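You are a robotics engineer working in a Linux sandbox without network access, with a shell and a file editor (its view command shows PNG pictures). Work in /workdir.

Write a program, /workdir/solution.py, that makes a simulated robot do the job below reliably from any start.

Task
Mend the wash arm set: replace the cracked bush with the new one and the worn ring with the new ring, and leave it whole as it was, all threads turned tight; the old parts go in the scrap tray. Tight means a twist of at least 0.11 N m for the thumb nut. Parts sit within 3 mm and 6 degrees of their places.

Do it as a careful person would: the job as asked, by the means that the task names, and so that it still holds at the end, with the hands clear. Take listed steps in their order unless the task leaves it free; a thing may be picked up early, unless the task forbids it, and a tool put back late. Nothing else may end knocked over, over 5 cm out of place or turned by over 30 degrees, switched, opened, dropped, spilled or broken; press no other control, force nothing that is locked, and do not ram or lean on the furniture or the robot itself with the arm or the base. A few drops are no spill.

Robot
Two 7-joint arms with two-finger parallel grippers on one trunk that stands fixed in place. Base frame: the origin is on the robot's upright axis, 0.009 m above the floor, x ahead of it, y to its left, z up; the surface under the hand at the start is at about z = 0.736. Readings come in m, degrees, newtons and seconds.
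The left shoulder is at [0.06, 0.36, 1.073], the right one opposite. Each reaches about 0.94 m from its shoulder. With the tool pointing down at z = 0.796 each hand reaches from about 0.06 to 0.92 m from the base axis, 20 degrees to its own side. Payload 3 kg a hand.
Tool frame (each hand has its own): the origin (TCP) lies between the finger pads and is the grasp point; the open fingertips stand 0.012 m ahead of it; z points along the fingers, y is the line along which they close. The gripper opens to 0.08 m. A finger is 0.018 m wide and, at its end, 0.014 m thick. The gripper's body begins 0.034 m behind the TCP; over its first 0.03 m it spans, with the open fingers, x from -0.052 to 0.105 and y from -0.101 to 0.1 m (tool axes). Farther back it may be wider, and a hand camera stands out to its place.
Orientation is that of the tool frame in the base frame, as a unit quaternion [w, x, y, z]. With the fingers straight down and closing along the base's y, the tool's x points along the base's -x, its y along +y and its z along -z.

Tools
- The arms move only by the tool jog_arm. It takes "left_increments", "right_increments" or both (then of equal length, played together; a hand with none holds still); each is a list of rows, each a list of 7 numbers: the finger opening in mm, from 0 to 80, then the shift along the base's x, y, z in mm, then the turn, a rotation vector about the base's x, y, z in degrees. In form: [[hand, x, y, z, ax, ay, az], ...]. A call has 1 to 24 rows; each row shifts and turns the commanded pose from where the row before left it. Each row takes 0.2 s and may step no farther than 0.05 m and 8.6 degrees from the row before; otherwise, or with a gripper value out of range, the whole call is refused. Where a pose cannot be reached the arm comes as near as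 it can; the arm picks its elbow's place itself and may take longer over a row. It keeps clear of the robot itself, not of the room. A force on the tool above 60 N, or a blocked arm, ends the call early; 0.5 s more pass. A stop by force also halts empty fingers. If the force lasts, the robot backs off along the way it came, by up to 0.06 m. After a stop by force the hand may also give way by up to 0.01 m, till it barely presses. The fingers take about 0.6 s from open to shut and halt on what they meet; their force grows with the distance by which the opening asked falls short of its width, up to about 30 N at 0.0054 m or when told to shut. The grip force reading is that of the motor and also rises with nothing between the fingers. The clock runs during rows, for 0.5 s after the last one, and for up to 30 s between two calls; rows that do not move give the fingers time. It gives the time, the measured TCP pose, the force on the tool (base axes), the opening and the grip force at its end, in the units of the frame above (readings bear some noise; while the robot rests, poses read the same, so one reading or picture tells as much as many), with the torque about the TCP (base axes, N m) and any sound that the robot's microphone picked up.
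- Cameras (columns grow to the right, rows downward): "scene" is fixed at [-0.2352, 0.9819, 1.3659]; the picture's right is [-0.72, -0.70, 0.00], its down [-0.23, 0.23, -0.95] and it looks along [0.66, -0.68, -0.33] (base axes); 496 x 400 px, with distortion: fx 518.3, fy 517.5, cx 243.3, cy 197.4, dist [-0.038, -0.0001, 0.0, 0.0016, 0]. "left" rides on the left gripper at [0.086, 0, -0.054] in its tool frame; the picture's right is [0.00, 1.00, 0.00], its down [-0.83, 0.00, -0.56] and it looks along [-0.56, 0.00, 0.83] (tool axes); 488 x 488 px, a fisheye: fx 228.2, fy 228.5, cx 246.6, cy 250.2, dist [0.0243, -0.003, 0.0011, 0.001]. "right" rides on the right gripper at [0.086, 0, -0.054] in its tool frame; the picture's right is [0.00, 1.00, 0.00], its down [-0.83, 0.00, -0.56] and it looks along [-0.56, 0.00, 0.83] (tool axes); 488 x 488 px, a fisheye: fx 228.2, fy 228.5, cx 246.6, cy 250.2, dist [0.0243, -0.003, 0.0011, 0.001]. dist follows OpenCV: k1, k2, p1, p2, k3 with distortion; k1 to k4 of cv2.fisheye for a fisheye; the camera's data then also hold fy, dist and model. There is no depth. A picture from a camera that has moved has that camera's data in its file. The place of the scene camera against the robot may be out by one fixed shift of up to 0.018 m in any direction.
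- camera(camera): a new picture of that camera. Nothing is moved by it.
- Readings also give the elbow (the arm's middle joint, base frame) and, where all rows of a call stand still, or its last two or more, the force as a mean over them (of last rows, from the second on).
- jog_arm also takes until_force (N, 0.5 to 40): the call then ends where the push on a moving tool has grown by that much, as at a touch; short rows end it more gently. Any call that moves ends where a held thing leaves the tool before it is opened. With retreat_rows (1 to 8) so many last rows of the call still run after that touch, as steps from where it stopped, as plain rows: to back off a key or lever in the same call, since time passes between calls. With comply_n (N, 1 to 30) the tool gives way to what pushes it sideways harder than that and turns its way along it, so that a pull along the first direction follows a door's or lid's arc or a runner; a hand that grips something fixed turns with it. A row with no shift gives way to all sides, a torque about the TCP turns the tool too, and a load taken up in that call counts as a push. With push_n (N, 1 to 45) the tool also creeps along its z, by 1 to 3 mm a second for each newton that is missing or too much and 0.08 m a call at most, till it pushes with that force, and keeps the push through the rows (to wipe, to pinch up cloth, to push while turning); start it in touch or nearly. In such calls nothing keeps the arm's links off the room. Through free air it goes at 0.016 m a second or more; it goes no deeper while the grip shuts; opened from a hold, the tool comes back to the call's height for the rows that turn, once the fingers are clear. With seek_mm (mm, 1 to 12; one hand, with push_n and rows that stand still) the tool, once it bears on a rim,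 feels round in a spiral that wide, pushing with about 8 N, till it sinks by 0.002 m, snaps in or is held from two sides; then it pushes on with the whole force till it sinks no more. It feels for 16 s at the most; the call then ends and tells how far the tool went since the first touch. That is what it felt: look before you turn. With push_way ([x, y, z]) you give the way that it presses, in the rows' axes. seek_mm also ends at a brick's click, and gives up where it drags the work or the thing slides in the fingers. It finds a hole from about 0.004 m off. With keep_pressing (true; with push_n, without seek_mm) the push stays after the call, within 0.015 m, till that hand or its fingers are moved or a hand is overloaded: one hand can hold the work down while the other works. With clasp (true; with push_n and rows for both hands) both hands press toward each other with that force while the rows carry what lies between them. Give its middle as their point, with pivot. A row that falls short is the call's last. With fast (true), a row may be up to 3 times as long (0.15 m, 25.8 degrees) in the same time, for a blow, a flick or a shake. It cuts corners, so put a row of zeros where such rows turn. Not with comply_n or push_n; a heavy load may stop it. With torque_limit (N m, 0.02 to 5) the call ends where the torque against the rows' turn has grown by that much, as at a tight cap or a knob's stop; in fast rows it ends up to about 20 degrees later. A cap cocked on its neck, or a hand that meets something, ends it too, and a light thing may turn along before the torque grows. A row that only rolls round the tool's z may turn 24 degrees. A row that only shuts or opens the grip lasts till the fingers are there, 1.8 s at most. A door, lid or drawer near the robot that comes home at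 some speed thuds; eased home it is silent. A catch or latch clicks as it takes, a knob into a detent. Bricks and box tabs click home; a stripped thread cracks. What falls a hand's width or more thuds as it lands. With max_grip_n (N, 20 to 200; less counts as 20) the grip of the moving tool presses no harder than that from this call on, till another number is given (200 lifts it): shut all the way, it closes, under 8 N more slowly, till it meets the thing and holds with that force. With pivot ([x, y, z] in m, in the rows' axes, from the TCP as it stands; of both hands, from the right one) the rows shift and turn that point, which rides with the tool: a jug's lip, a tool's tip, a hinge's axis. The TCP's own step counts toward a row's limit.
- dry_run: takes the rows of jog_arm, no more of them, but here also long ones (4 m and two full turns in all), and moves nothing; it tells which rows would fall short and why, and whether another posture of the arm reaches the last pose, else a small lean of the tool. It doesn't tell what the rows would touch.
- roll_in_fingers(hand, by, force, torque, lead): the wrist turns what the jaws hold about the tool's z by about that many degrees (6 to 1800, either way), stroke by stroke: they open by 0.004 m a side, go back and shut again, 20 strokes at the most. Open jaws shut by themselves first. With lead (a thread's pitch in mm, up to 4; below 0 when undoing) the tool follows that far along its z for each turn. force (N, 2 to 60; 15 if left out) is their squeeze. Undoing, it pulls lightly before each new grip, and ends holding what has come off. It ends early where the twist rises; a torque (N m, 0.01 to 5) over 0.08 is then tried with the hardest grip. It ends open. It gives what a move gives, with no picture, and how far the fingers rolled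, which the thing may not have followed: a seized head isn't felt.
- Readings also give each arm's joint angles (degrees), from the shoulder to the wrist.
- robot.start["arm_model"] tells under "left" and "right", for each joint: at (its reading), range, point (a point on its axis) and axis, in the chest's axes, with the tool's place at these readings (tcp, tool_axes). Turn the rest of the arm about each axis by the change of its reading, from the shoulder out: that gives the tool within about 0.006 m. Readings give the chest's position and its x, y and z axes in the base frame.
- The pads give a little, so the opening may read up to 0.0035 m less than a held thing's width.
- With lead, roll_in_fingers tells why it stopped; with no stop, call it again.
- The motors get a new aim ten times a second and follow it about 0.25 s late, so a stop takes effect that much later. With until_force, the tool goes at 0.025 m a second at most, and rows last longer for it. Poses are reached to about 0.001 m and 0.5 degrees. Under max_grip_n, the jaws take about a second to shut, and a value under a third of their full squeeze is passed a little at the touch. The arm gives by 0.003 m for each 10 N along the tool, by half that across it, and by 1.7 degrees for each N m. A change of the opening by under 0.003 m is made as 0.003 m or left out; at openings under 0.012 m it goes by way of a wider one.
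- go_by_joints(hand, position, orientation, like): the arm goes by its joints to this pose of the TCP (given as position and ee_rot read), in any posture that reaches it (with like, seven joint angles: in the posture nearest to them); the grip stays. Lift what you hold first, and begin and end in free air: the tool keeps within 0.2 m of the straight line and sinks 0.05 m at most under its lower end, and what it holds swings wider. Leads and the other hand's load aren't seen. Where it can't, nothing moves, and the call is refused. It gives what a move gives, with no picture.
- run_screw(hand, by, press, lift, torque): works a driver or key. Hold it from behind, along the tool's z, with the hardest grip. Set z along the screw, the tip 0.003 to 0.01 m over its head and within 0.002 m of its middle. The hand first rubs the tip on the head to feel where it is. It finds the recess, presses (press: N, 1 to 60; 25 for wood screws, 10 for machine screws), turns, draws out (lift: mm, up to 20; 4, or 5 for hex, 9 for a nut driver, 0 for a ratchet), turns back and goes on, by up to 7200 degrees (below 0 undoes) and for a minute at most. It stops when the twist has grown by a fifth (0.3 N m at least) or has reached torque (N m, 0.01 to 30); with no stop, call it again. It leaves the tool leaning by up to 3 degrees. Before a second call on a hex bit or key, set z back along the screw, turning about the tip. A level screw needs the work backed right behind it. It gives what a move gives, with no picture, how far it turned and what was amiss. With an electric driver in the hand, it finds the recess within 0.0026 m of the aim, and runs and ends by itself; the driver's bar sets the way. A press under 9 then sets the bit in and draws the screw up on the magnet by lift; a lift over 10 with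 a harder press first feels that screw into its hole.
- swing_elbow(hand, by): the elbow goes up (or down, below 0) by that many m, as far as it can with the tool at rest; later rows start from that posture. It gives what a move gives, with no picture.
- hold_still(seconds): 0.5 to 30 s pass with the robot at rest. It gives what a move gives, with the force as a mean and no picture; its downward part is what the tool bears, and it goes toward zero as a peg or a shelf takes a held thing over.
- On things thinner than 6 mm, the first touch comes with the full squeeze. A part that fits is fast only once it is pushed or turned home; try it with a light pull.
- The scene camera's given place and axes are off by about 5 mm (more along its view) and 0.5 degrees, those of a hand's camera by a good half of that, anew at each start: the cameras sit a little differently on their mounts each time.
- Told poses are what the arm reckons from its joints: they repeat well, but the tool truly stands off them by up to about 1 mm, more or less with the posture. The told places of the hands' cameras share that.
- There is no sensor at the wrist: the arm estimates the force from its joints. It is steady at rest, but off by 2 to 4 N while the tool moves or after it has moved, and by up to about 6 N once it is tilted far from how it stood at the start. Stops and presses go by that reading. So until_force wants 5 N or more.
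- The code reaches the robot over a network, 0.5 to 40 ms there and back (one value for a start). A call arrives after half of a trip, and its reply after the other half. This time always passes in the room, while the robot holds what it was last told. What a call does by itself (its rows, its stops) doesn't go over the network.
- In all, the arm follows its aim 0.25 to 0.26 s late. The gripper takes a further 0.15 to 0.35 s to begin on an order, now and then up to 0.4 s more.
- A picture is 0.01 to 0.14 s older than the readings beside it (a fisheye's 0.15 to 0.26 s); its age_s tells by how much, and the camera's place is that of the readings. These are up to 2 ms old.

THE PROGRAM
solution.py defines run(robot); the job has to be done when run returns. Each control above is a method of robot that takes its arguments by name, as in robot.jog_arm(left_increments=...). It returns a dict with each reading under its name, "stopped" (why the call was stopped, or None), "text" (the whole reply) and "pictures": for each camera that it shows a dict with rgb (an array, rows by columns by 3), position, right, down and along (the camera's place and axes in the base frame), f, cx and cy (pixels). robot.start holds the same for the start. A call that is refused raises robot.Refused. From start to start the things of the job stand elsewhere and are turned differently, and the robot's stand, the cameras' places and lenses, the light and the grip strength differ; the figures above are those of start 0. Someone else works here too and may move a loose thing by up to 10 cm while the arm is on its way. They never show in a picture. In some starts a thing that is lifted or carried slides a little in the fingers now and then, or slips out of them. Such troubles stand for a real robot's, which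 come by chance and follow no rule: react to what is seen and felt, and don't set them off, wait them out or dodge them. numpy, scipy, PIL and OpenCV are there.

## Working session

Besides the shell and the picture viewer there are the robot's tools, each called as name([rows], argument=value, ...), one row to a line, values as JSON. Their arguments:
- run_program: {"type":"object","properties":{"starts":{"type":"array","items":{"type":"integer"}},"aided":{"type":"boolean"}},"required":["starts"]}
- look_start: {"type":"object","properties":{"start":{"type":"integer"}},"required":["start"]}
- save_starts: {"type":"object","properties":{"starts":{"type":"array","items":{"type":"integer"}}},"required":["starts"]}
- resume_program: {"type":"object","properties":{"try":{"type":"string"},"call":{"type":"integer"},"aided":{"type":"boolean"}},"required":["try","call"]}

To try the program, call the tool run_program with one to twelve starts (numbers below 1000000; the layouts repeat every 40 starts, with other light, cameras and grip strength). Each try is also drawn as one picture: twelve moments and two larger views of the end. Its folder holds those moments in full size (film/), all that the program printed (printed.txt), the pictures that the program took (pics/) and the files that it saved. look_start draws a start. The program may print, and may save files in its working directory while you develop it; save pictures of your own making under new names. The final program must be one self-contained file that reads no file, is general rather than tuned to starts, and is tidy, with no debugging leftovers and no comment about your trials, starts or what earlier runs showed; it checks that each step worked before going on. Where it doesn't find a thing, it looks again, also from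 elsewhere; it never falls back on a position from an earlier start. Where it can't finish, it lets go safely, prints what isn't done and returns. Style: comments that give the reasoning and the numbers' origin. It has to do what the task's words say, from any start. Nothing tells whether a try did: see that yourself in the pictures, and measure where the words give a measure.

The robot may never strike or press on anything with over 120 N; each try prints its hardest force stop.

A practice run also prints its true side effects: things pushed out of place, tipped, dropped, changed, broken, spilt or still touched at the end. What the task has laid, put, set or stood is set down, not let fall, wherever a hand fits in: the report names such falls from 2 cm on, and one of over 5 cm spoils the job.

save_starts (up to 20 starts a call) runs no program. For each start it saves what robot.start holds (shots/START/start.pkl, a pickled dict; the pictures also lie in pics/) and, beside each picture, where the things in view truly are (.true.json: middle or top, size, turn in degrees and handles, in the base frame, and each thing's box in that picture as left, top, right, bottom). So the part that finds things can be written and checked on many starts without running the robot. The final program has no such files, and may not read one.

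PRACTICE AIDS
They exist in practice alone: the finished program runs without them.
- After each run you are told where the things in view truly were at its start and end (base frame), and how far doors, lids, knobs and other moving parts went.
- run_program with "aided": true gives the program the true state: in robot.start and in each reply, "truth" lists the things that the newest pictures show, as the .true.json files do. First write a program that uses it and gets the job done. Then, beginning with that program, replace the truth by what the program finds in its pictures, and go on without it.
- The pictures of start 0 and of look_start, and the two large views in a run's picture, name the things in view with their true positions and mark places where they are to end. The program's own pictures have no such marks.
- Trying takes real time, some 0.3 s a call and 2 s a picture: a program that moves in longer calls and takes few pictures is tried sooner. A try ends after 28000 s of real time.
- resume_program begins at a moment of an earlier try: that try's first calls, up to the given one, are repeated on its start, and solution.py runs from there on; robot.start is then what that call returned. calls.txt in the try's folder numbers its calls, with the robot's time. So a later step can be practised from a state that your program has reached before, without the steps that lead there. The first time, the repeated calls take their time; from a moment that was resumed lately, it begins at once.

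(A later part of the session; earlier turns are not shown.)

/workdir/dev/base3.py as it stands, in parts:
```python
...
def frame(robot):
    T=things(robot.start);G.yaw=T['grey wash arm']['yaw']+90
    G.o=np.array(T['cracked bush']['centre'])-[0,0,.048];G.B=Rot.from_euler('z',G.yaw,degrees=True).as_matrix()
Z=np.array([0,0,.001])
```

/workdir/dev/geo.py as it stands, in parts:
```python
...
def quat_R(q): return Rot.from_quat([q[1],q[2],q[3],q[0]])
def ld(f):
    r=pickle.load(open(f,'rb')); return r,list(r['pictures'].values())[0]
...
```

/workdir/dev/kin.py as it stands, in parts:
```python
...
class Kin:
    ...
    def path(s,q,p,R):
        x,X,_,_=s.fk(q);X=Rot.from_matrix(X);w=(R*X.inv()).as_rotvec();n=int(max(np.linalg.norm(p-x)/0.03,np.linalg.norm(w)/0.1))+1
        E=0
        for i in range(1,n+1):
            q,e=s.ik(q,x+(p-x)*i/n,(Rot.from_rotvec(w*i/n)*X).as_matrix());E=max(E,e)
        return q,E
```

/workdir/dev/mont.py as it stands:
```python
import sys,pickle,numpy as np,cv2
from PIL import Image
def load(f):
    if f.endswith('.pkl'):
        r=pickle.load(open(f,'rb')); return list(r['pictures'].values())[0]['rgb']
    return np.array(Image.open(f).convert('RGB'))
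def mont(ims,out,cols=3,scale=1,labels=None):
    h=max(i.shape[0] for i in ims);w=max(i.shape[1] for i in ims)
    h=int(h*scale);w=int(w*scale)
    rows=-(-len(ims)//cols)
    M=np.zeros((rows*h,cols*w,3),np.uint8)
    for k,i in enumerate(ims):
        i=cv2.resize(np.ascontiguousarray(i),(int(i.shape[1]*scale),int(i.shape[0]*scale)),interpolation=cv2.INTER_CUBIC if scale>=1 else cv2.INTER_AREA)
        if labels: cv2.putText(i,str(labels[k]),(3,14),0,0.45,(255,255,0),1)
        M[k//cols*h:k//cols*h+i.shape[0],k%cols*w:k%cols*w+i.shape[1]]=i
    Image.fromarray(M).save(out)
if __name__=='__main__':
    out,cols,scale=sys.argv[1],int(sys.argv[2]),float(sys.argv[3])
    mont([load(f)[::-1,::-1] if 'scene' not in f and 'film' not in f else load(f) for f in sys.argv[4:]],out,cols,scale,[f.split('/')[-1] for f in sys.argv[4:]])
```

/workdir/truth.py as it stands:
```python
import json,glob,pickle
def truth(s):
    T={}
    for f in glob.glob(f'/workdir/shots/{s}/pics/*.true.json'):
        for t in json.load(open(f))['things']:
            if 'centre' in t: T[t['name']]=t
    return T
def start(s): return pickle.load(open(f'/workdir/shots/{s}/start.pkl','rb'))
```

View /tmp/a.png

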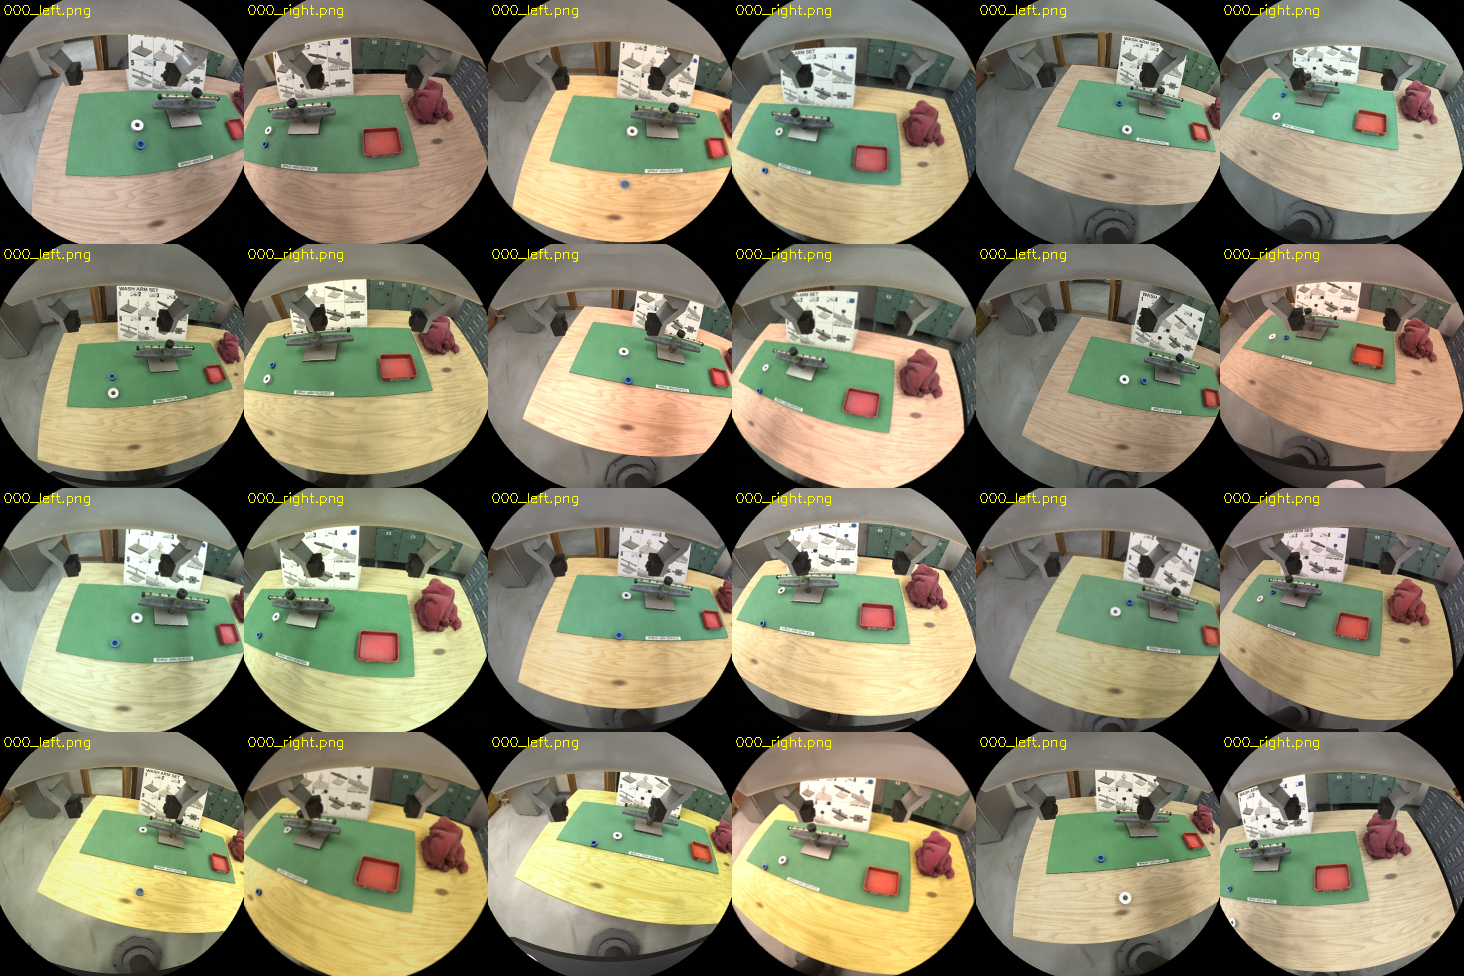

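```bash
cd /workdir/dev && python3 -c "
import sys;sys.path.insert(0,'..')
from truth import *
from geo import *
np.set_printoptions(suppress=True,precision=2,linewidth=200)
A=[]
for s in range(40):
    st=start(s)
    for k in ('left','right'):
        c=st['pictures'][k];R=quat_R(st[k+'_ee_rot']).as_matrix()
        C=np.column_stack([c['right'],c['down'],c['along']])
        A.append([*(1000*R.T@(c['position']-st[k+'_position'])),*Rot.from_matrix(R.T@C).as_euler('zyx',degrees=True),c['f'],c['fy'],c['cx'],c['cy'],100*c['dist'][0],c['age_s']])
A=np.array(A);print(A[:8]);print(A[::2].mean(0),A[::2].std(0));print(A[1::2].mean(0),A[1::2].std(0))
import glob
for s in (9,10,12):
  print(s,A[2*s],A[2*s+1])
  for f in sorted(glob.glob(f'../runs/010_start{s}/*.pkl'))[1:13]:
    r,c=ld(f);R=r['R'];C=np.column_stack([c['right'],c['down'],c['along']])
    M=Rot.from_euler('zyx',A[:,3:6].mean(0),degrees=True).as_matrix()
    Rc=C@M.T
    D=np.diag([-1,1,-1.])
    print(f[-14:],r['side'][0],1000*R.T@(c['position']-r['p']),1000*Rc.T@(c['position']-r['p']),Rot.from_matrix(R@D).as_euler('ZYX',degrees=True),Rot.from_matrix(Rc@D).as_euler('ZYX',degrees=True))
"
```

```text
[[ 85.9   -0.86 -54.3   89.91 -34.29  -0.02 228.2  228.5  246.6  250.2    2.43   0.2 ]
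 [ 86.8   -0.9  -54.7   89.96 -34.35   0.01 228.2  228.5  246.6  250.2    2.43   0.23]
 [ 86.2   -1.   -54.4   89.91 -34.17  -0.04 228.2  228.5  246.6  250.2    2.43   0.16]
 [ 86.8   -0.93 -54.7   89.92 -34.13  -0.03 228.2  228.5  246.6  250.2    2.43   0.21]
 [ 86.    -1.1  -54.1   89.96 -34.13  -0.03 228.2  228.5  246.6  250.2    2.43   0.2 ]
 [ 86.9   -1.   -54.6   90.05 -34.2   -0.05 228.2  228.5  246.6  250.2    2.43   0.17]
 [ 86.4   -0.7  -54.    89.98 -34.23  -0.13 228.2  228.5  246.6  250.2    2.43   0.2 ]
 [ 86.8   -1.1  -54.6   89.99 -34.22  -0.12 228.2  228.5  246.6  250.2    2.43   0.21]]
[ 86.18  -1.06 -54.24  90.   -34.22   0.01 228.2  228.5  246.6  250.2    2.43   0.21] [0.19 0.16 0.17 0.07 0.06 0.06 0.   0.   0.   0.   0.   0.02]
[ 86.8   -1.17 -54.65  90.   -34.22   0.01 228.2  228.5  246.6  250.2    2.43   0.21] [0.18 0.16 0.17 0.06 0.06 0.06 0.   0.   0.   0.   0.   0.03]
9 [ 86.6   -1.1  -54.4   89.99 -34.29   0.06 228.2  228.5  246.6  250.2    2.43   0.17] [ 86.9   -1.57 -54.8   89.96 -34.25  -0.03 228.2  228.5  246.6  250.2    2.43   0.16]
002_survey.pkl r [ 86.75  -0.68 -54.91] [ 86.77  -0.73 -54.87] [-11.93  -0.14  -0.22] [-11.99  -0.12  -0.17]
9/003_nutA.pkl r [ 86.74  -1.06 -54.56] [ 86.73  -1.16 -54.57] [-11.93  -0.1    0.13] [-11.96  -0.11   0.06]
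9/004_nutB.pkl r [ 86.96  -1.42 -54.56] [ 86.91  -1.33 -54.64] [77.98  0.16 -0.02] [78.02  0.11  0.03]
005_nutB30.pkl r [ 86.8   -1.32 -54.77] [ 86.85  -1.24 -54.68] [77.98  0.09  0.07] [78.06  0.14  0.03]
9/006_nutC.pkl r [ 86.77  -0.78 -54.68] [ 86.77  -0.86 -54.68] [168.18   0.01   0.11] [168.12   0.01   0.14]
/007_front.pkl r [ 86.81  -1.09 -54.28] [ 86.75  -1.2  -54.37] [77.82  0.02  0.16] [77.83 -0.04  0.03]
t9/008_far.pkl l [ 86.31  -1.34 -54.08] [ 86.3   -1.32 -54.11] [-12.05   0.01   0.11] [-12.06  -0.01   0.15]
t9/009_lie.pkl l [ 86.    -1.37 -54.08] [ 85.98  -1.33 -54.11] [-12.05   0.01   0.11] [-12.03  -0.01   0.14]
rt9/010_at.pkl l [ 86.14  -1.2  -54.18] [ 86.12  -1.17 -54.2 ] [-12.05   0.01   0.11] [-12.04   0.     0.14]
9/011_grip.pkl l [ 86.06  -1.08 -54.18] [ 86.07  -1.04 -54.16] [-12.05   0.01   0.11] [-12.03   0.02   0.13]
9/012_held.pkl l [ 86.31  -1.24 -54.44] [ 86.26  -1.2  -54.52] [-12.05  -0.09   0.24] [-11.98  -0.14   0.17]
9/013_lost.pkl l [ 86.31  -1.24 -54.54] [ 86.26  -1.2  -54.63] [-12.05  -0.09   0.24] [-11.98  -0.16   0.17]
10 [ 86.3   -1.   -54.1   90.04 -34.22   0.07 228.2  228.5  246.6  250.2    2.43   0.23] [ 87.    -1.1  -54.5   90.02 -34.26   0.03 228.2  228.5  246.6  250.2    2.43   0.18]
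002_survey.pkl l [ 85.91  -1.26 -54.08] [ 85.97  -1.17 -53.97] [-3.9  -0.12 -0.11] [-3.83 -0.05 -0.13]
0/003_nutA.pkl l [ 86.32  -1.18 -54.3 ] [ 86.33  -1.14 -54.3 ] [-3.9  -0.   -0.11] [-3.88 -0.   -0.1 ]
0/004_nutB.pkl l [ 86.43  -1.21 -54.13] [ 86.39  -1.23 -54.2 ] [-93.81   0.25   0.23] [-93.8    0.21   0.2 ]
005_nutB30.pkl l [ 86.56  -0.88 -54.11] [ 86.44  -0.81 -54.3 ] [-94.13   0.33   0.15] [-94.13   0.2    0.22]
0/006_nutC.pkl l [ 86.35  -1.37 -53.9 ] [ 86.36  -1.17 -53.88] [175.64  -0.    -0.11] [175.71   0.01  -0.01]
/007_front.pkl l [ 86.19  -0.94 -54.16] [ 86.12  -0.97 -54.27] [-93.89   0.16  -0.01] [-93.9    0.09  -0.02]
10/008_far.pkl l [ 85.89  -1.24 -54.28] [ 85.89  -1.28 -54.25] [-3.55 -0.12 -0.23] [-3.56 -0.11 -0.24]
10/009_lie.pkl l [ 86.2   -1.2  -54.28] [ 86.26  -1.22 -54.19] [-3.78 -0.12 -0.11] [-3.8  -0.06 -0.11]
t10/010_at.pkl l [ 86.1   -1.2  -54.38] [ 86.14  -1.25 -54.31] [-3.78 -0.12 -0.11] [-3.79 -0.08 -0.17]
0/011_grip.pkl l [ 85.93  -1.37 -54.28] [ 85.95  -1.33 -54.25] [-4.24 -0.12 -0.11] [-4.18 -0.1  -0.17]
0/012_held.pkl l [ 86.06  -1.08 -54.3 ] [ 86.03  -1.04 -54.35] [-4.24 -0.   -0.11] [-4.17 -0.04 -0.19]
0/013_held.pkl l [ 86.04  -1.17 -54.17] [ 86.05  -1.21 -54.17] [-4.24 -0.11  0.  ] [-4.17 -0.11 -0.14]
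12 [ 86.11  -1.16 -54.03  89.92 -34.3    0.03 228.2  228.5  246.6  250.2    2.43   0.19] [ 86.9   -1.2  -54.4   89.94 -34.32  -0.03 228.2  228.5  246.6  250.2    2.43   0.18]
002_survey.pkl l [ 86.19  -1.03 -54.35] [ 86.11  -0.91 -54.48] [ 9.76  0.03 -0.34] [ 9.83 -0.06 -0.33]
2/003_nutA.pkl l [ 86.21  -1.06 -54.16] [ 86.14  -1.18 -54.28] [10.33  0.09  0.24] [10.32  0.01  0.12]
2/004_nutB.pkl l [ 86.28  -1.04 -53.91] [ 86.17  -0.95 -54.1 ] [-80.1   -0.07  -0.09] [-80.08  -0.2   -0.01]
005_nutB30.pkl l [ 86.25  -1.14 -54.15] [ 86.28  -0.99 -54.1 ] [-80.1   -0.24  -0.1 ] [-80.05  -0.2   -0.01]
2/006_nutC.pkl l [ 86.28  -0.89 -54.36] [ 86.33  -0.57 -54.28] [-170.24   -0.1    -0.12] [-170.11   -0.06   -0.  ]
/007_front.pkl l [ 86.19  -1.29 -54.33] [ 86.17  -1.06 -54.37] [-79.86  -0.01   0.16] [-79.81  -0.04   0.32]
12/008_far.pkl l [ 86.24  -0.83 -54.33] [ 86.2   -0.81 -54.39] [ 9.98 -0.35  0.08] [10.03 -0.39  0.02]
12/009_lie.pkl l [ 86.36  -1.26 -54.29] [ 86.3   -1.24 -54.37] [10.1  -0.12  0.1 ] [10.11 -0.18  0.11]
t12/010_at.pkl l [ 85.97  -0.99 -54.59] [ 85.95  -0.83 -54.63] [ 9.98 -0.12  0.1 ] [10.1  -0.15  0.1 ]
2/011_grip.pkl l [ 85.99  -0.92 -54.49] [ 85.95  -0.92 -54.56] [10.1  -0.12  0.1 ] [10.1  -0.17  0.09]
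2/012_held.pkl l [ 86.23  -0.98 -54.13] [ 86.17  -0.99 -54.22] [10.1  -0.02  0.23] [10.14 -0.08  0.15]
2/013_held.pkl l [ 86.23  -1.07 -54.21] [ 86.22  -1.14 -54.22] [10.1  -0.13  0.22] [10.12 -0.14  0.12]
```

```bash
mkdir -p /workdir/dev && cd /workdir/dev && cat > v1.py <<'EOF'
import numpy as np, cv2, pickle, glob
from scipy.spatial.transform import Rotation
np.set_printoptions(suppress=True,precision=2,linewidth=200)
def turn(x=0.,y=0.,z=0.): return cv2.Rodrigues(np.radians([float(x),y,z]))[0]
class Pose:
    def __init__(s,p,R=np.eye(3)): s.p=np.array(p,float);s.R=R
    def world(s,q): return np.asarray(q,float)@s.R.T+s.p
    def local(s,q): return (np.asarray(q,float)-s.p)@s.R
    def nudged(s,d): return Pose(s.world(d[:3]),s.R@turn(*d[3:]))
    @property
    def yaw(s): return np.degrees(np.arctan2(-s.R[0,1],s.R[1,1]))
def sample(im,px):
    px=np.asarray(px,np.float32)
    return cv2.remap(im,px[...,0],px[...,1],cv2.INTER_LINEAR)
def hand_boxes(op):
    h=op/2;B=[((-18,-102,-120),(18,102,-33)),((-53,-17,-82),(-18,17,-44))]
    for s in (1,-1):
        for y0,y1,z0,z1,x in ((0,15,-8,13,9.5),(4,24,-22,-8,10.5),(12,28,-34,-22,11)):
            a,b=sorted((s*(h+y0),s*(h+y1)));B.append(((-x,a,z0),(x,b,z1)))
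    return np.array(B,float)
def shaded(eye,pts,pose,boxes):
    e=pose.local(eye);d=pose.local(pts)-e;d[d==0]=1e-9;out=np.zeros(d.shape[:-1],bool)
    for lo,hi in boxes:
        a,b=(lo-e)/d,(hi-e)/d
        near,far=np.minimum(a,b).max(-1),np.maximum(a,b).min(-1)
        out|=(near<far)&(far>0)&(far<1)
    return out
class View:
    def __init__(s,f):
        r=pickle.load(open(f,'rb'));c=s.c=list(r['pictures'].values())[0];s.r=r;s.name=f.split('/')[-2][4:]+'/'+f.split('/')[-1]
        s.tool=Pose(1000*r['p'],r['R']);s.opening=1000*r['opening']
        s.told=Pose(1000*c['position'],np.column_stack([c['right'],c['down'],c['along']]));s.mount(np.zeros(6))
        s.rgb=c['rgb'];s.im=cv2.GaussianBlur(c['rgb'].astype(np.float32),(0,0),.7)
        s.gx=cv2.Scharr(s.im,-1,1,0)/32;s.gy=cv2.Scharr(s.im,-1,0,1)/32
    def mount(s,m): s.m=m;s.cam=Pose(s.told.p+s.tool.R@m[:3],turn(*(s.tool.R@m[3:]))@s.told.R)
    def project(s,P):
        c=s.c;d=s.cam.local(P);r=np.hypot(d[...,0],d[...,1])+1e-9;t=np.arctan2(r,d[...,2])
        k=t*np.polyval([*c['dist'][::-1],1],t*t)/r
        return d[...,:2]*k[...,None]*[c['f'],c['fy']]+[c['cx'],c['cy']]
    def sees(s,P):
        px=s.project(P)
        return (np.linalg.norm(px-[s.c['cx'],s.c['cy']],axis=-1)<250)&(px>3).all(-1)&(px<484).all(-1)&~shaded(s.cam.p,P,s.tool,hand_boxes(s.opening))
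    def edges(s,P,T,reach):
        p=s.project(P);t=s.project(P+.1*T)-p;n=np.stack([-t[:,1],t[:,0]],1);n/=np.linalg.norm(n,axis=1,keepdims=True)+1e-12
        o=np.arange(-reach-.5,reach+.6,.5);px=p[:,None]+o[:,None]*n[:,None]
        g=np.linalg.norm(sample(s.gx,px)*n[:,None,:1]+sample(s.gy,px)*n[:,None,1:],axis=-1)
        g=cv2.GaussianBlur(g,(3,1),0)
        a,b,c=g[:,:-2],g[:,1:-1],g[:,2:];sc=b*((b>a)&(b>=c))*np.exp(-(o[1:-1]/reach)**2)
        k=sc.argmax(1);i=np.arange(len(p));a,b,c=a[i,k],b[i,k],c[i,k];ok=sc[i,k]>0
        d=o[k+1]+ok*.25*(a-c)/np.minimum(a-2*b+c,-1e-6)
        return p+d[:,None]*n,n,ok*b*b/(b*b+9)
def circle(r,z,n=48):
    a=np.arange(n)*2*np.pi/n;u=np.stack([np.cos(a),np.sin(a),0*a],1)
    return np.hstack([r*u+[0,0,z],np.cross([0,0,1],u)])
def line(a,b,step=3):
    a,b=np.array(a,float),np.array(b,float);L=np.linalg.norm(b-a);n=max(2,int(L/step))
    return np.hstack([a+(b-a)*((np.arange(n)+.5)/n)[:,None],np.tile((b-a)/L,(n,1))])
def drum(eye,r,z0,z1,bore=0,foot=True):
    d=np.hypot(*eye[:2]);out=[circle(r,z1)]
    if bore: out.append(circle(bore,z1,24))
    if d>r:
        c=circle(r,z0)
        if foot: out.append(c[c[:,:2]@eye[:2]>r*r])
        for a in np.arctan2(eye[1],eye[0])+np.arccos(r/d)*np.array([1,-1]):
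            x,y=r*np.cos(a),r*np.sin(a);out.append(line((x,y,z0),(x,y,z1),2))
    return np.vstack(out)
def loop(c,step=3): return np.vstack([line(a,b,step) for a,b in zip(c,np.roll(c,1,0))])
def rect(x,y,z): return loop([(x,y,z),(-x,y,z),(-x,-y,z),(x,-y,z)],4)
def visible(v,shape,pose,occl):
    M=shape(pose.local(v.cam.p));P=pose.world(M[:,:3]);ok=v.sees(P)
    for q,b in occl: ok&=~shaded(v.cam.p,P,q or pose,np.array(b,float))
    return M[ok]
def fit(views,shape,pose,sig,msig=None,reaches=(8,5,3,2),occl=()):
    sig=np.r_[sig,np.zeros(6) if msig is None else msig];free=np.flatnonzero(sig);x=np.zeros(12);m0=views[0].m
    for reach in reaches:
        cur=pose.nudged(x[:6]);D=[]
        for v in views:
            v.mount(m0+x[6:]);M=visible(v,shape,cur,occl)
            if len(M): D.append((v,M[:,:3],*v.edges(cur.world(M[:,:3]),M[:,3:]@cur.R.T,reach)))
        def res(x):
            q=pose.nudged(x[:6]);out=[]
            for v,M,e,n,w in D: v.mount(m0+x[6:]);out.append(((v.project(q.world(M))-e)*n).sum(1))
            return np.concatenate(out)
        W=np.concatenate([d[4] for d in D]);r0=res(x);J=np.stack([(res(x+.05*np.eye(12)[k])-r0)/.05 for k in free],1);dx=np.zeros(len(free))
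        for sc in np.geomspace(reach/2,max(.4,reach/6),6):
            r=r0+J@dx;w=W/(1+(r/sc)**2)**2
            H=J.T@(J*w[:,None])+np.diag(sig[free]**-2.)
            dx=-np.linalg.solve(H,J.T@(w*r0)+x[free]/sig[free]**2)
        x[free]+=dx
    r=res(x)
    fit.last=(D,r,W,np.sqrt(np.diag(np.linalg.inv(H))))
    return pose.nudged(x[:6]),np.mean(W*(abs(r)<1)),m0+x[6:]
def draw(v,sets,scale=2,crop=None,label=''):
    im=cv2.resize(v.rgb,None,fx=scale,fy=scale,interpolation=cv2.INTER_CUBIC);allp=[]
    for P,col in sets:
        px=(v.project(P)+.5)*scale-.5;allp.append(px)
        for p in px: cv2.circle(im,tuple(int(round(a*16)) for a in p),10,col,-1,cv2.LINE_AA,4)
    if crop:
        a=np.vstack(allp);c=((a.min(0)+a.max(0))/2).astype(int);c=np.clip(c,crop//2,im.shape[0]-crop//2);im=im[c[1]-crop//2:c[1]+crop//2,c[0]-crop//2:c[0]+crop//2]
    im=np.ascontiguousarray(im[::-1,::-1]);cv2.putText(im,v.name+' '+label,(3,14),0,.45,(255,255,0),1)
    return im
def box_pts(pose,B):
    out=[]
    for lo,hi in B:
        for k in range(3):
            for i in (0,1):
                for j in (0,1):
                    a=np.array(lo,float);a[(k+1)%3]=(lo,hi)[i][(k+1)%3];a[(k+2)%3]=(lo,hi)[j][(k+2)%3];b=a.copy();b[k]=hi[k];out.append(line(a,b,1.5)[:,:3])
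    return pose.world(np.vstack(out))
def stand_truth(v):
    T=v.r['all'];c=1000*np.array(T['cracked bush']['centre']);return Pose(c-[0,0,48],turn(z=T['grey wash arm']['yaw']+90))
EOF
cat > t1.py <<'EOF'
from v1 import *
from mont import mont
occ=[(None,[((-19,-151,57),(19,151,78)),((-25,-25,56),(25,25,84)),((-9,-141,100),(9,141,120)),((-18,-18,84),(18,18,120))])]
def shape(eye,hb=12): return np.vstack([rect(60,75,hb),drum(eye,18,128,139,4)])
ims=[]
for s in (9,12):
    V=[View(f) for f in sorted(glob.glob(f'../runs/010_start{s}/00[2346]*.pkl'))]
    T=stand_truth(V[0])
    p,q,m=fit(V,shape,T,[5,5,5,0,0,3],[3,3,3,.3,.3,.3],occl=occ,reaches=(10,8,5,3,2))
    print(s,T.local(p.p),p.yaw-T.yaw,q,m,fit.last[3])
    for v in V[1:]: ims.append(draw(v,[(p.world(visible(v,shape,p,occ)[:,:3]),(255,0,0)),(box_pts(v.tool,hand_boxes(v.opening)[2:5]),(0,255,255))],2.2,crop=640))
mont(ims,'/tmp/a.png',3,0.8)
EOF
python3 t1.py
```

```text
9 [ 1.1  -0.01 -2.32] 0.2500894869819916 0.6819474462831253 [ 0.43 -0.78 -1.01 -0.05  0.56 -0.2 ] [0.09 0.09 2.58 0.24 0.39 0.33 2.57 0.07 0.1  0.19]
12 [ 0.07  0.43 -4.79] -0.06917210950138752 0.809613988073468 [ 0.18  1.09 -1.63 -0.18  0.14  0.06] [0.08 0.08 2.56 0.24 0.32 0.29 2.56 0.07 0.08 0.17]
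```

View /tmp/a.png

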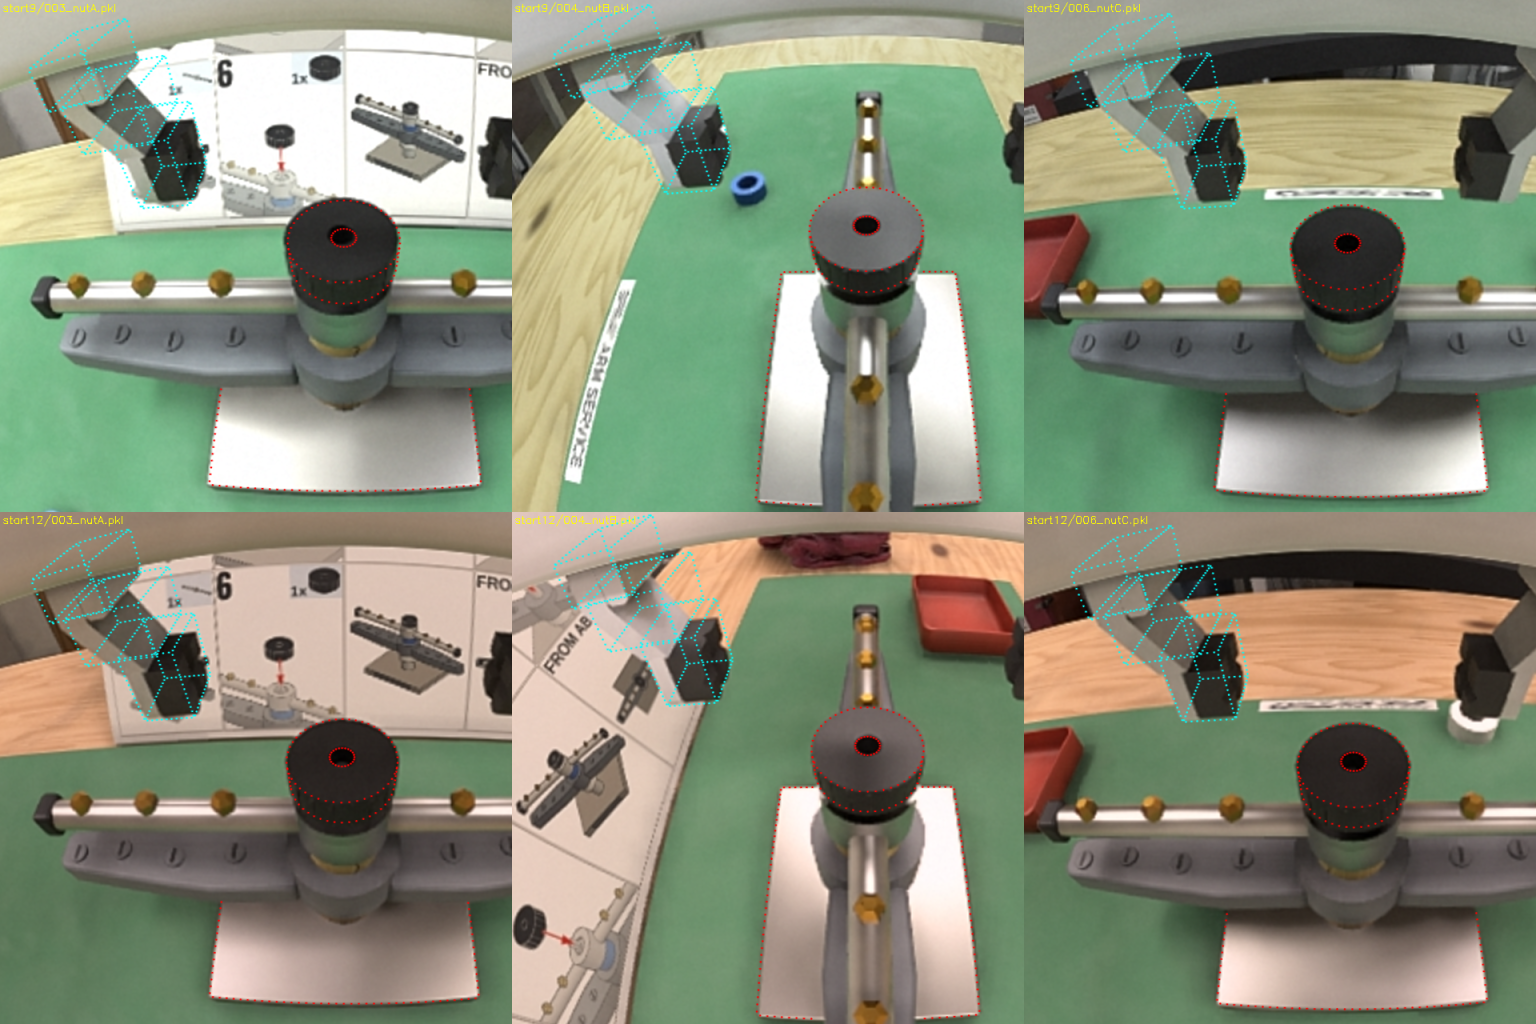

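```bash
cd /workdir/dev && cat > t2.py <<'EOF'
from v1 import *
from mont import mont
def ortho(v,pose,o,u,w,ur,wr,res,grid=5,gain=1):
    U,W=np.meshgrid(np.arange(*ur,res),np.arange(wr[1],wr[0],-res))
    P=pose.world(np.array(o)+U[...,None]*np.array(u)+W[...,None]*np.array(w));m=v.project(P).astype(np.float32)
    im=cv2.remap(v.rgb,m[...,0],m[...,1],cv2.INTER_CUBIC);im=(255*(im/255)**(1/gain)).astype(np.uint8);ov=im.copy()
    for a in range(-(-ur[0]//grid)*grid,ur[1],grid):
        x=int(round((a-ur[0])/res));cv2.line(ov,(x,0),(x,9999),(255,0,0) if a==0 else (0,255,255),1)
    for a in range(-(-wr[0]//grid)*grid,wr[1],grid):
        y=int(round((wr[1]-a)/res));cv2.line(ov,(0,y),(9999,y),(255,0,0) if a==0 else (0,255,255),1)
    im=cv2.addWeighted(im,.8,ov,.2,0)
    for a in range(-(-ur[0]//grid)*grid,ur[1],grid): cv2.putText(im,str(a),(int((a-ur[0])/res)+1,10),0,.33,(255,255,0),1)
    for a in range(-(-wr[0]//grid)*grid,wr[1],grid): cv2.putText(im,str(a),(1,int((wr[1]-a)/res)-1),0,.33,(255,255,0),1)
    return im
if __name__=='__main__':
    ims=[]
    for f in ['009_start28/015_nutpark','009_start28/060_lie','009_start28/044_newbushheld','010_start9/009_lie']:
        v=View(f'../runs/{f}.pkl');print(v.opening)
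        ims.append(ortho(v,v.tool,[8.75,0,0],[0,-1,0],[0,0,-1],(-55,55),(-20,25),.14,gain=1.5))
    mont(ims,'/tmp/a.png',2,1)
EOF
python3 t2.py
```

```text
60.5
55.9
0.0
69.9
```

View /tmp/a.png

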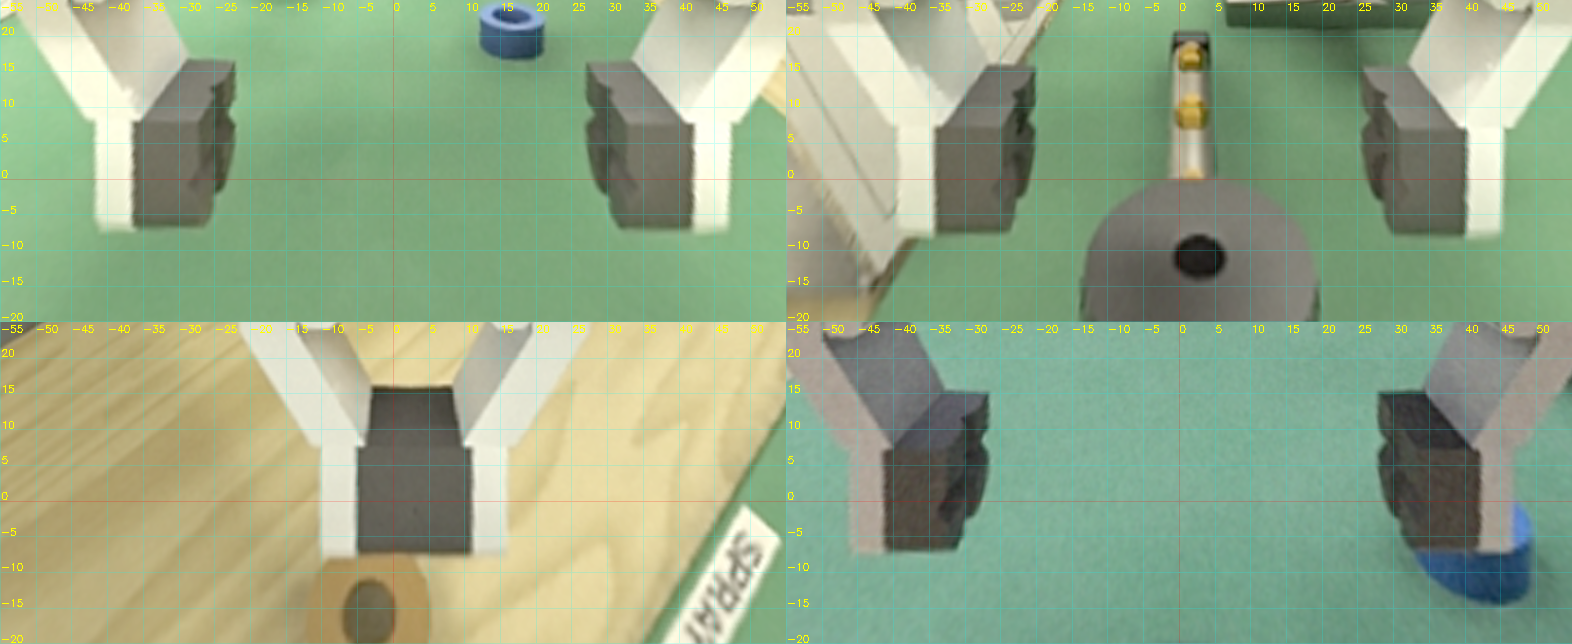

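```bash
cd /workdir/dev && cat >> v1.py <<'EOF'
def start_view(s,side):
    import os
    f=f'/tmp/sv/shotstart{s}/{side}.pkl'
    if not os.path.exists(f):
        import sys;sys.path.insert(0,'/workdir');from truth import start,truth
        st=start(s);os.makedirs(os.path.dirname(f),exist_ok=True);q=st[side+'_ee_rot']
        pickle.dump(dict(pictures={side:st['pictures'][side]},p=np.array(st[side+'_position']),R=Rotation.from_quat([*q[1:],q[0]]).as_matrix(),opening=st[side+'_opening'],side=side,all=truth(s)),open(f,'wb'))
    return View(f)
EOF
cat > t3.py <<'EOF'
from t2 import *
ims=[]
for side in ('left','right'):
    A=[ortho(v,v.tool,[8.75,0,0],[0,-1,0],[0,0,-1],(-65,65),(-20,25),.17,gain=1.5) for v in (start_view(s,side) for s in range(40))]
    ims+=[np.mean(A,0).astype(np.uint8),A[0],A[9],A[12]]
mont(ims,'/tmp/a.png',2,1)
EOF
python3 t3.py
```

```text
(no output)
```

View /tmp/a.png

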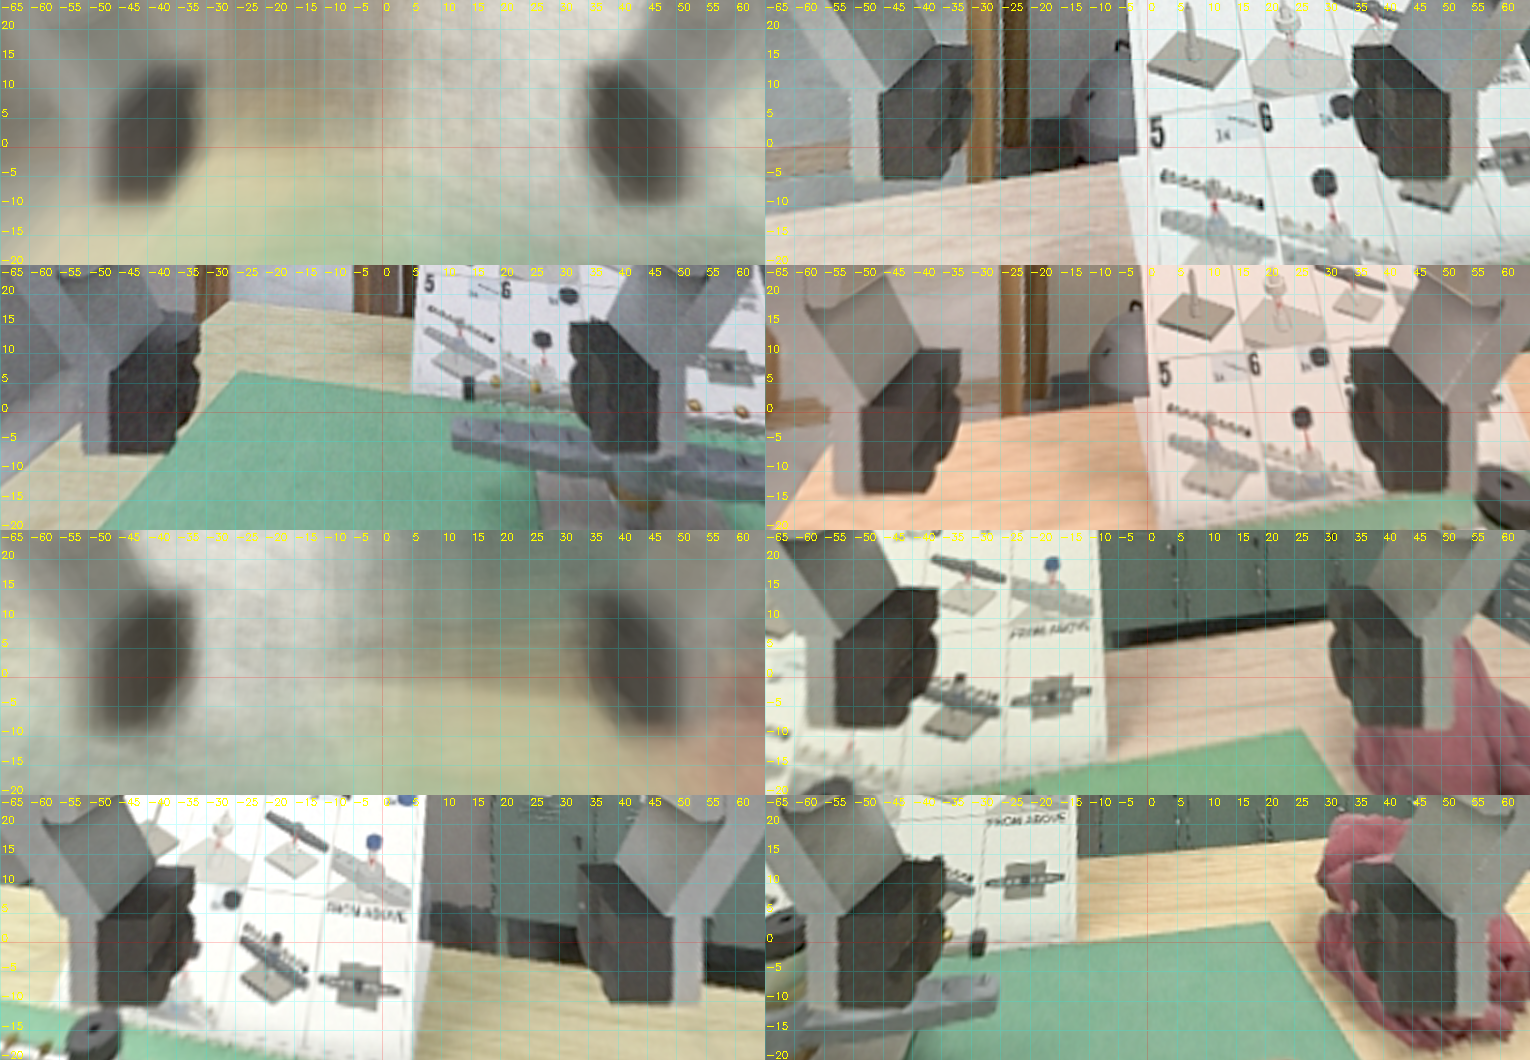

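```bash
cd /workdir/dev && cat >> v1.py <<'EOF'
def tensor(v,sig=1.3):
    if not hasattr(v,'T'):
        k=1/(v.im.mean(2,keepdims=True)+30);gx,gy=v.gx*k,v.gy*k
        T=cv2.GaussianBlur(np.dstack([(gx*gx-gy*gy).sum(2),2*(gx*gy).sum(2),(gx*gx+gy*gy).sum(2)]),(0,0),sig)
        v.T=T[...,:2]/(T[...,2:]+.04**2)
    return v.T
def support(v,P,T):
    p=v.project(P);t=v.project(P+.1*T)-p;a=2*np.arctan2(t[...,1],t[...,0]);g=sample(tensor(v),p)
    return -(g[...,0]*np.cos(a)+g[...,1]*np.sin(a))
def grid(*ax): return np.stack(np.meshgrid(*ax,indexing='ij'),-1).reshape(-1,len(ax))
EOF
cat > t4.py <<'EOF'
from t2 import *
E=np.array([[(9,8.4,-5),(9,8.4,9)],[(9,0,9.5),(9,13,9.5)],[(9,13.4,-5),(9,13.4,9)],[(-9,0,-5.5),(-9,8,-5.5)],[(8,8.4,-5.5),(-8,8.4,-5.5)],[(9,15,-7),(9,24,-21)]],float)
def fingers(op):
    return np.vstack([line(*((e+[0,op/2,0])*[1,s,1]),1.5) for s in (1,-1) for e in E])
def cal(v):
    M=fingers(v.opening);P=v.tool.world(M[:,:3]);T=M[:,3:]@v.tool.R.T
    G=grid(np.arange(-9,10,3.),np.arange(-9,10.),np.arange(-9,10.))@turn(y=36).T@v.tool.R.T
    sc=support(v,P+G[:,None],T).mean(1);k=sc.argmax()
    p,q,_=fit([v],lambda e:M,Pose(v.tool.p+G[k],v.tool.R),[3,3,3,.4,.01,.4],reaches=(4,3,2))
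    return p,q,sc[k]
View.sees=lambda s,P:np.ones(len(P),bool)
if __name__=='__main__':
  V=[start_view(s,k) for s in range(40) for k in ('left','right')]
  for it in range(3):
    A=[];RR=[]
    for v in V:
        p,q,sc=cal(v);A.append([*v.tool.local(p.p),*Rotation.from_matrix(v.tool.R.T@p.R).as_rotvec(degrees=True),q,sc]);RR.append(fit.last[1])
    A=np.array(A);print(A.mean(0),A.std(0),A[:,6].min(),A[:,7].min());print(A[::2].mean(0),A[1::2].mean(0))
    r=np.median(RR,0);i=0
    for s in (1,-1):
        for e in E:
            n=len(line(*e,1.5));print(s,e.ravel(),r[i:i+n]);i+=n
    break
  print(A[np.argsort(A[:,6])[:8]])
  ims=[]
  for k in np.argsort(A[:,6])[:6]:
    v=V[k];p,q,sc=cal(v);ims.append(draw(v,[(p.world(fingers(v.opening)[:,:3]),(255,0,0))],2.6,crop=780)[270:510])
  mont(ims,'/tmp/a.png',2,1)
EOF
python3 t4.py
```

```text
[ 1.17 -1.5   0.18 -0.01 -0.    0.    0.81  0.75] [2.43 2.01 2.99 0.14 0.   0.09 0.05 0.05] 0.5447838978127428 0.584558822333396
[ 0.39 -1.67  0.84  0.01 -0.   -0.02  0.79  0.75] [ 1.94 -1.33 -0.49 -0.03 -0.    0.03  0.82  0.76]
1 [ 9.   8.4 -5.   9.   8.4  9. ] [-0.24 -0.23 -0.2  -0.13 -0.08 -0.02 -0.    0.03  0.57]
1 [ 9.   0.   9.5  9.  13.   9.5] [ 0.74 -1.12 -1.51 -1.56 -1.56  0.35 -1.29 -1.07]
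1 [ 9.  13.4 -5.   9.  13.4  9. ] [0.12 0.15 0.12 0.13 0.18 0.23 0.22 0.28 0.82]
1 [-9.   0.  -5.5 -9.   8.  -5.5] [-0.43 -0.52 -0.66 -0.72 -0.72]
1 [ 8.   8.4 -5.5 -8.   8.4 -5.5] [ 0.26 -0.06 -0.06 -0.05 -0.02 -0.05 -0.05 -0.07 -0.06 -0.06]
1 [  9.  15.  -7.   9.  24. -21.] [-0.11 -0.09 -0.    0.03  0.08  0.14  0.23  0.3   0.34  0.45  0.47]
-1 [ 9.   8.4 -5.   9.   8.4  9. ] [ 0.22  0.21  0.21  0.19  0.16  0.1   0.09  0.05 -0.47]
-1 [ 9.   0.   9.5  9.  13.   9.5] [2.04 2.04 1.99 1.89 1.76 1.11 1.36 1.18]
-1 [ 9.  13.4 -5.   9.  13.4  9. ] [-0.11 -0.13 -0.13 -0.05 -0.13 -0.14 -0.02 -0.19 -0.7 ]
-1 [-9.   0.  -5.5 -9.   8.  -5.5] [0.46 0.56 0.62 0.71 0.75]
-1 [ 8.   8.4 -5.5 -8.   8.4 -5.5] [-0.22  0.1   0.09  0.08  0.06  0.1   0.1   0.11  0.1   0.09]
-1 [  9.  15.  -7.   9.  24. -21.] [ 0.19  0.11  0.05  0.04 -0.05 -0.1  -0.14 -0.24 -0.34 -0.37 -0.37]
[[ 6.9  -3.59 -6.2  -0.51  0.    0.33  0.54  0.58]
 [-0.08 -1.8   0.49 -0.1  -0.    0.05  0.69  0.7 ]
 [ 0.53 -1.9   0.81 -0.   -0.    0.02  0.7   0.73]
 [ 0.32 -1.77  0.79  0.01 -0.   -0.03  0.71  0.74]
 [ 1.96 -1.24  3.55  0.01 -0.   -0.02  0.71  0.73]
 [ 2.95 -0.9   1.   -0.22 -0.    0.14  0.74  0.66]
 [-1.58 -6.98 -4.47  0.04 -0.   -0.03  0.75  0.75]
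 [-2.75  1.02  3.76 -0.03 -0.   -0.    0.75  0.7 ]]
```

View /tmp/a.png

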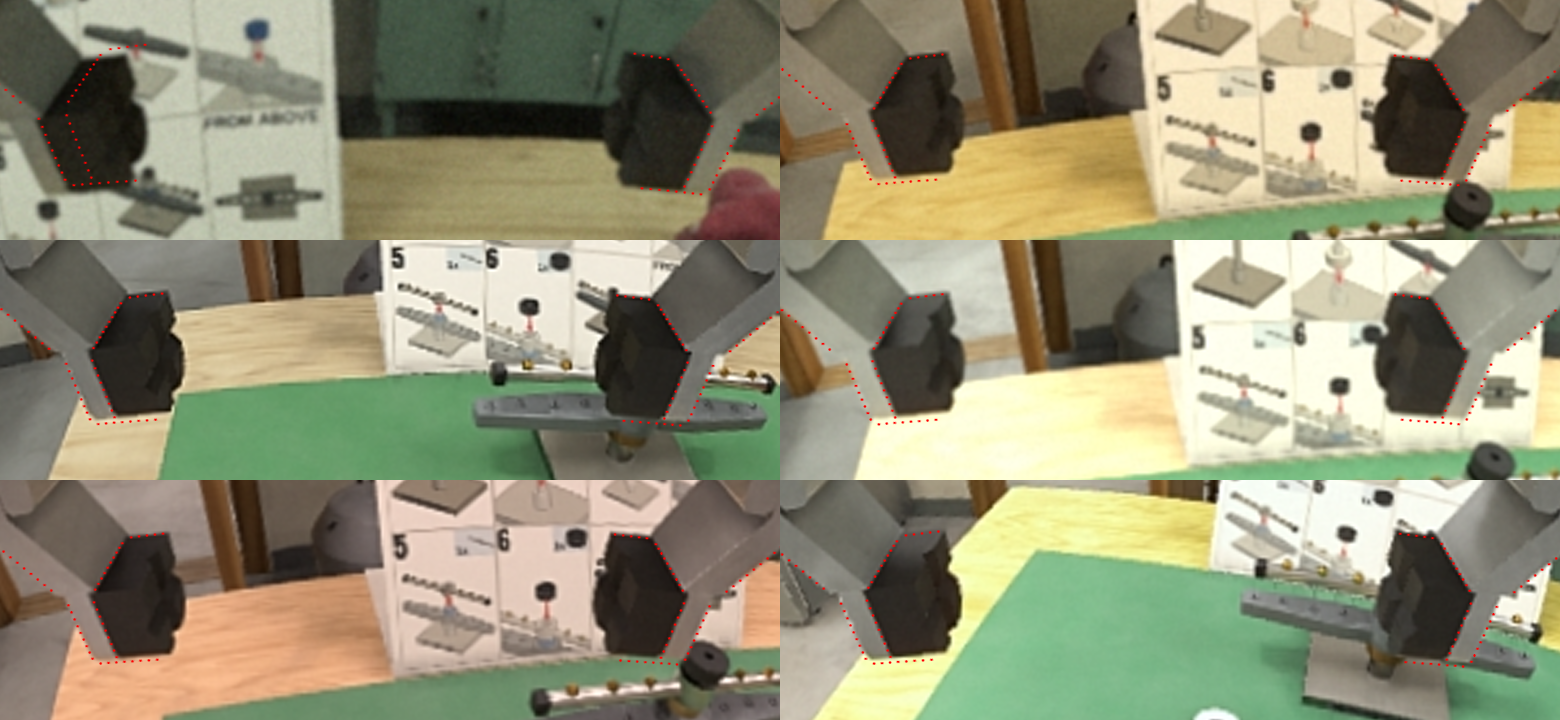

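```bash
cd /workdir/dev && python3 -c "
import sys;sys.path.insert(0,'..')
from truth import *
import numpy as np
np.set_printoptions(suppress=True,precision=2,linewidth=200)
from v1 import turn
D={}
for s in range(40):
    T=truth(s);c=np.array(T['cracked bush']['centre'])-[0,0,.048];R=turn(z=T['grey wash arm']['yaw']+90)
    for n,t in T.items(): D.setdefault(n,[]).append([*(1000*(np.array(t['centre'])-c)@R),*(1000*np.array(t['size'])),(t['yaw']-T['grey wash arm']['yaw']+45)%90-45])
for n,d in D.items(): print(n,len(d),np.mean(d,0),np.std(d,0))
print(np.array(D['thumb nut'])[:,2])
print(truth(0)['thumb nut'])
"
```

```text
Traceback (most recent call last):
  File "<string>", line 10, in <module>
    for n,t in T.items(): D.setdefault(n,[]).append([*(1000*(np.array(t['centre'])-c)@R),*(1000*np.array(t['size'])),(t['yaw']-T['grey wash arm']['yaw']+45)%90-45])
                                                                                                         ~^^^^^^^^
KeyError: 'size'
```

```bash
cd /workdir/dev && python3 -c "
import sys;sys.path.insert(0,'..')
from truth import *
import numpy as np
np.set_printoptions(suppress=True,precision=2,linewidth=200)
from v1 import turn
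print(truth(0)['thumb nut'])
D={}
for s in range(40):
    T=truth(s);c=np.array(T['cracked bush']['centre'])-[0,0,.048];R=turn(z=T['grey wash arm']['yaw']+90)
    for n,t in T.items(): D.setdefault(n,[]).append([*(1000*(np.array(t['centre'])-c)@R),*(1000*np.array([v for k,v in t.items() if 'size' in k or 'half' in k][0])),(t['yaw']-T['grey wash arm']['yaw']+45)%90-45])
for n,d in D.items(): print(n,len(d),np.mean(d,0),np.std(d,0))
print(np.array(D['thumb nut'])[:,2])
"
```

```text
{'name': 'thumb nut', 'centre': [0.771, 0.03, 0.872], 'size': [0.036, 0.036, 0.018], 'yaw': -78.0, 'tilt': 0, 'foot_top_z': [0.863, 0.881], 'box': [90, 272, 113, 295]}Traceback (most recent call last):
  File "<string>", line 11, in <module>
    for n,t in T.items(): D.setdefault(n,[]).append([*(1000*(np.array(t['centre'])-c)@R),*(1000*np.array([v for k,v in t.items() if 'size' in k or 'half' in k][0])),(t['yaw']-T['grey wash arm']['yaw']+45)%90-45])
                                                                                                         ~~~~~~~~~~~~~~~~~~~~~~~~~~~~~~~~~~~~~~~~~~~~~~~~~~~~~~^^^
IndexError: list index out of range
```

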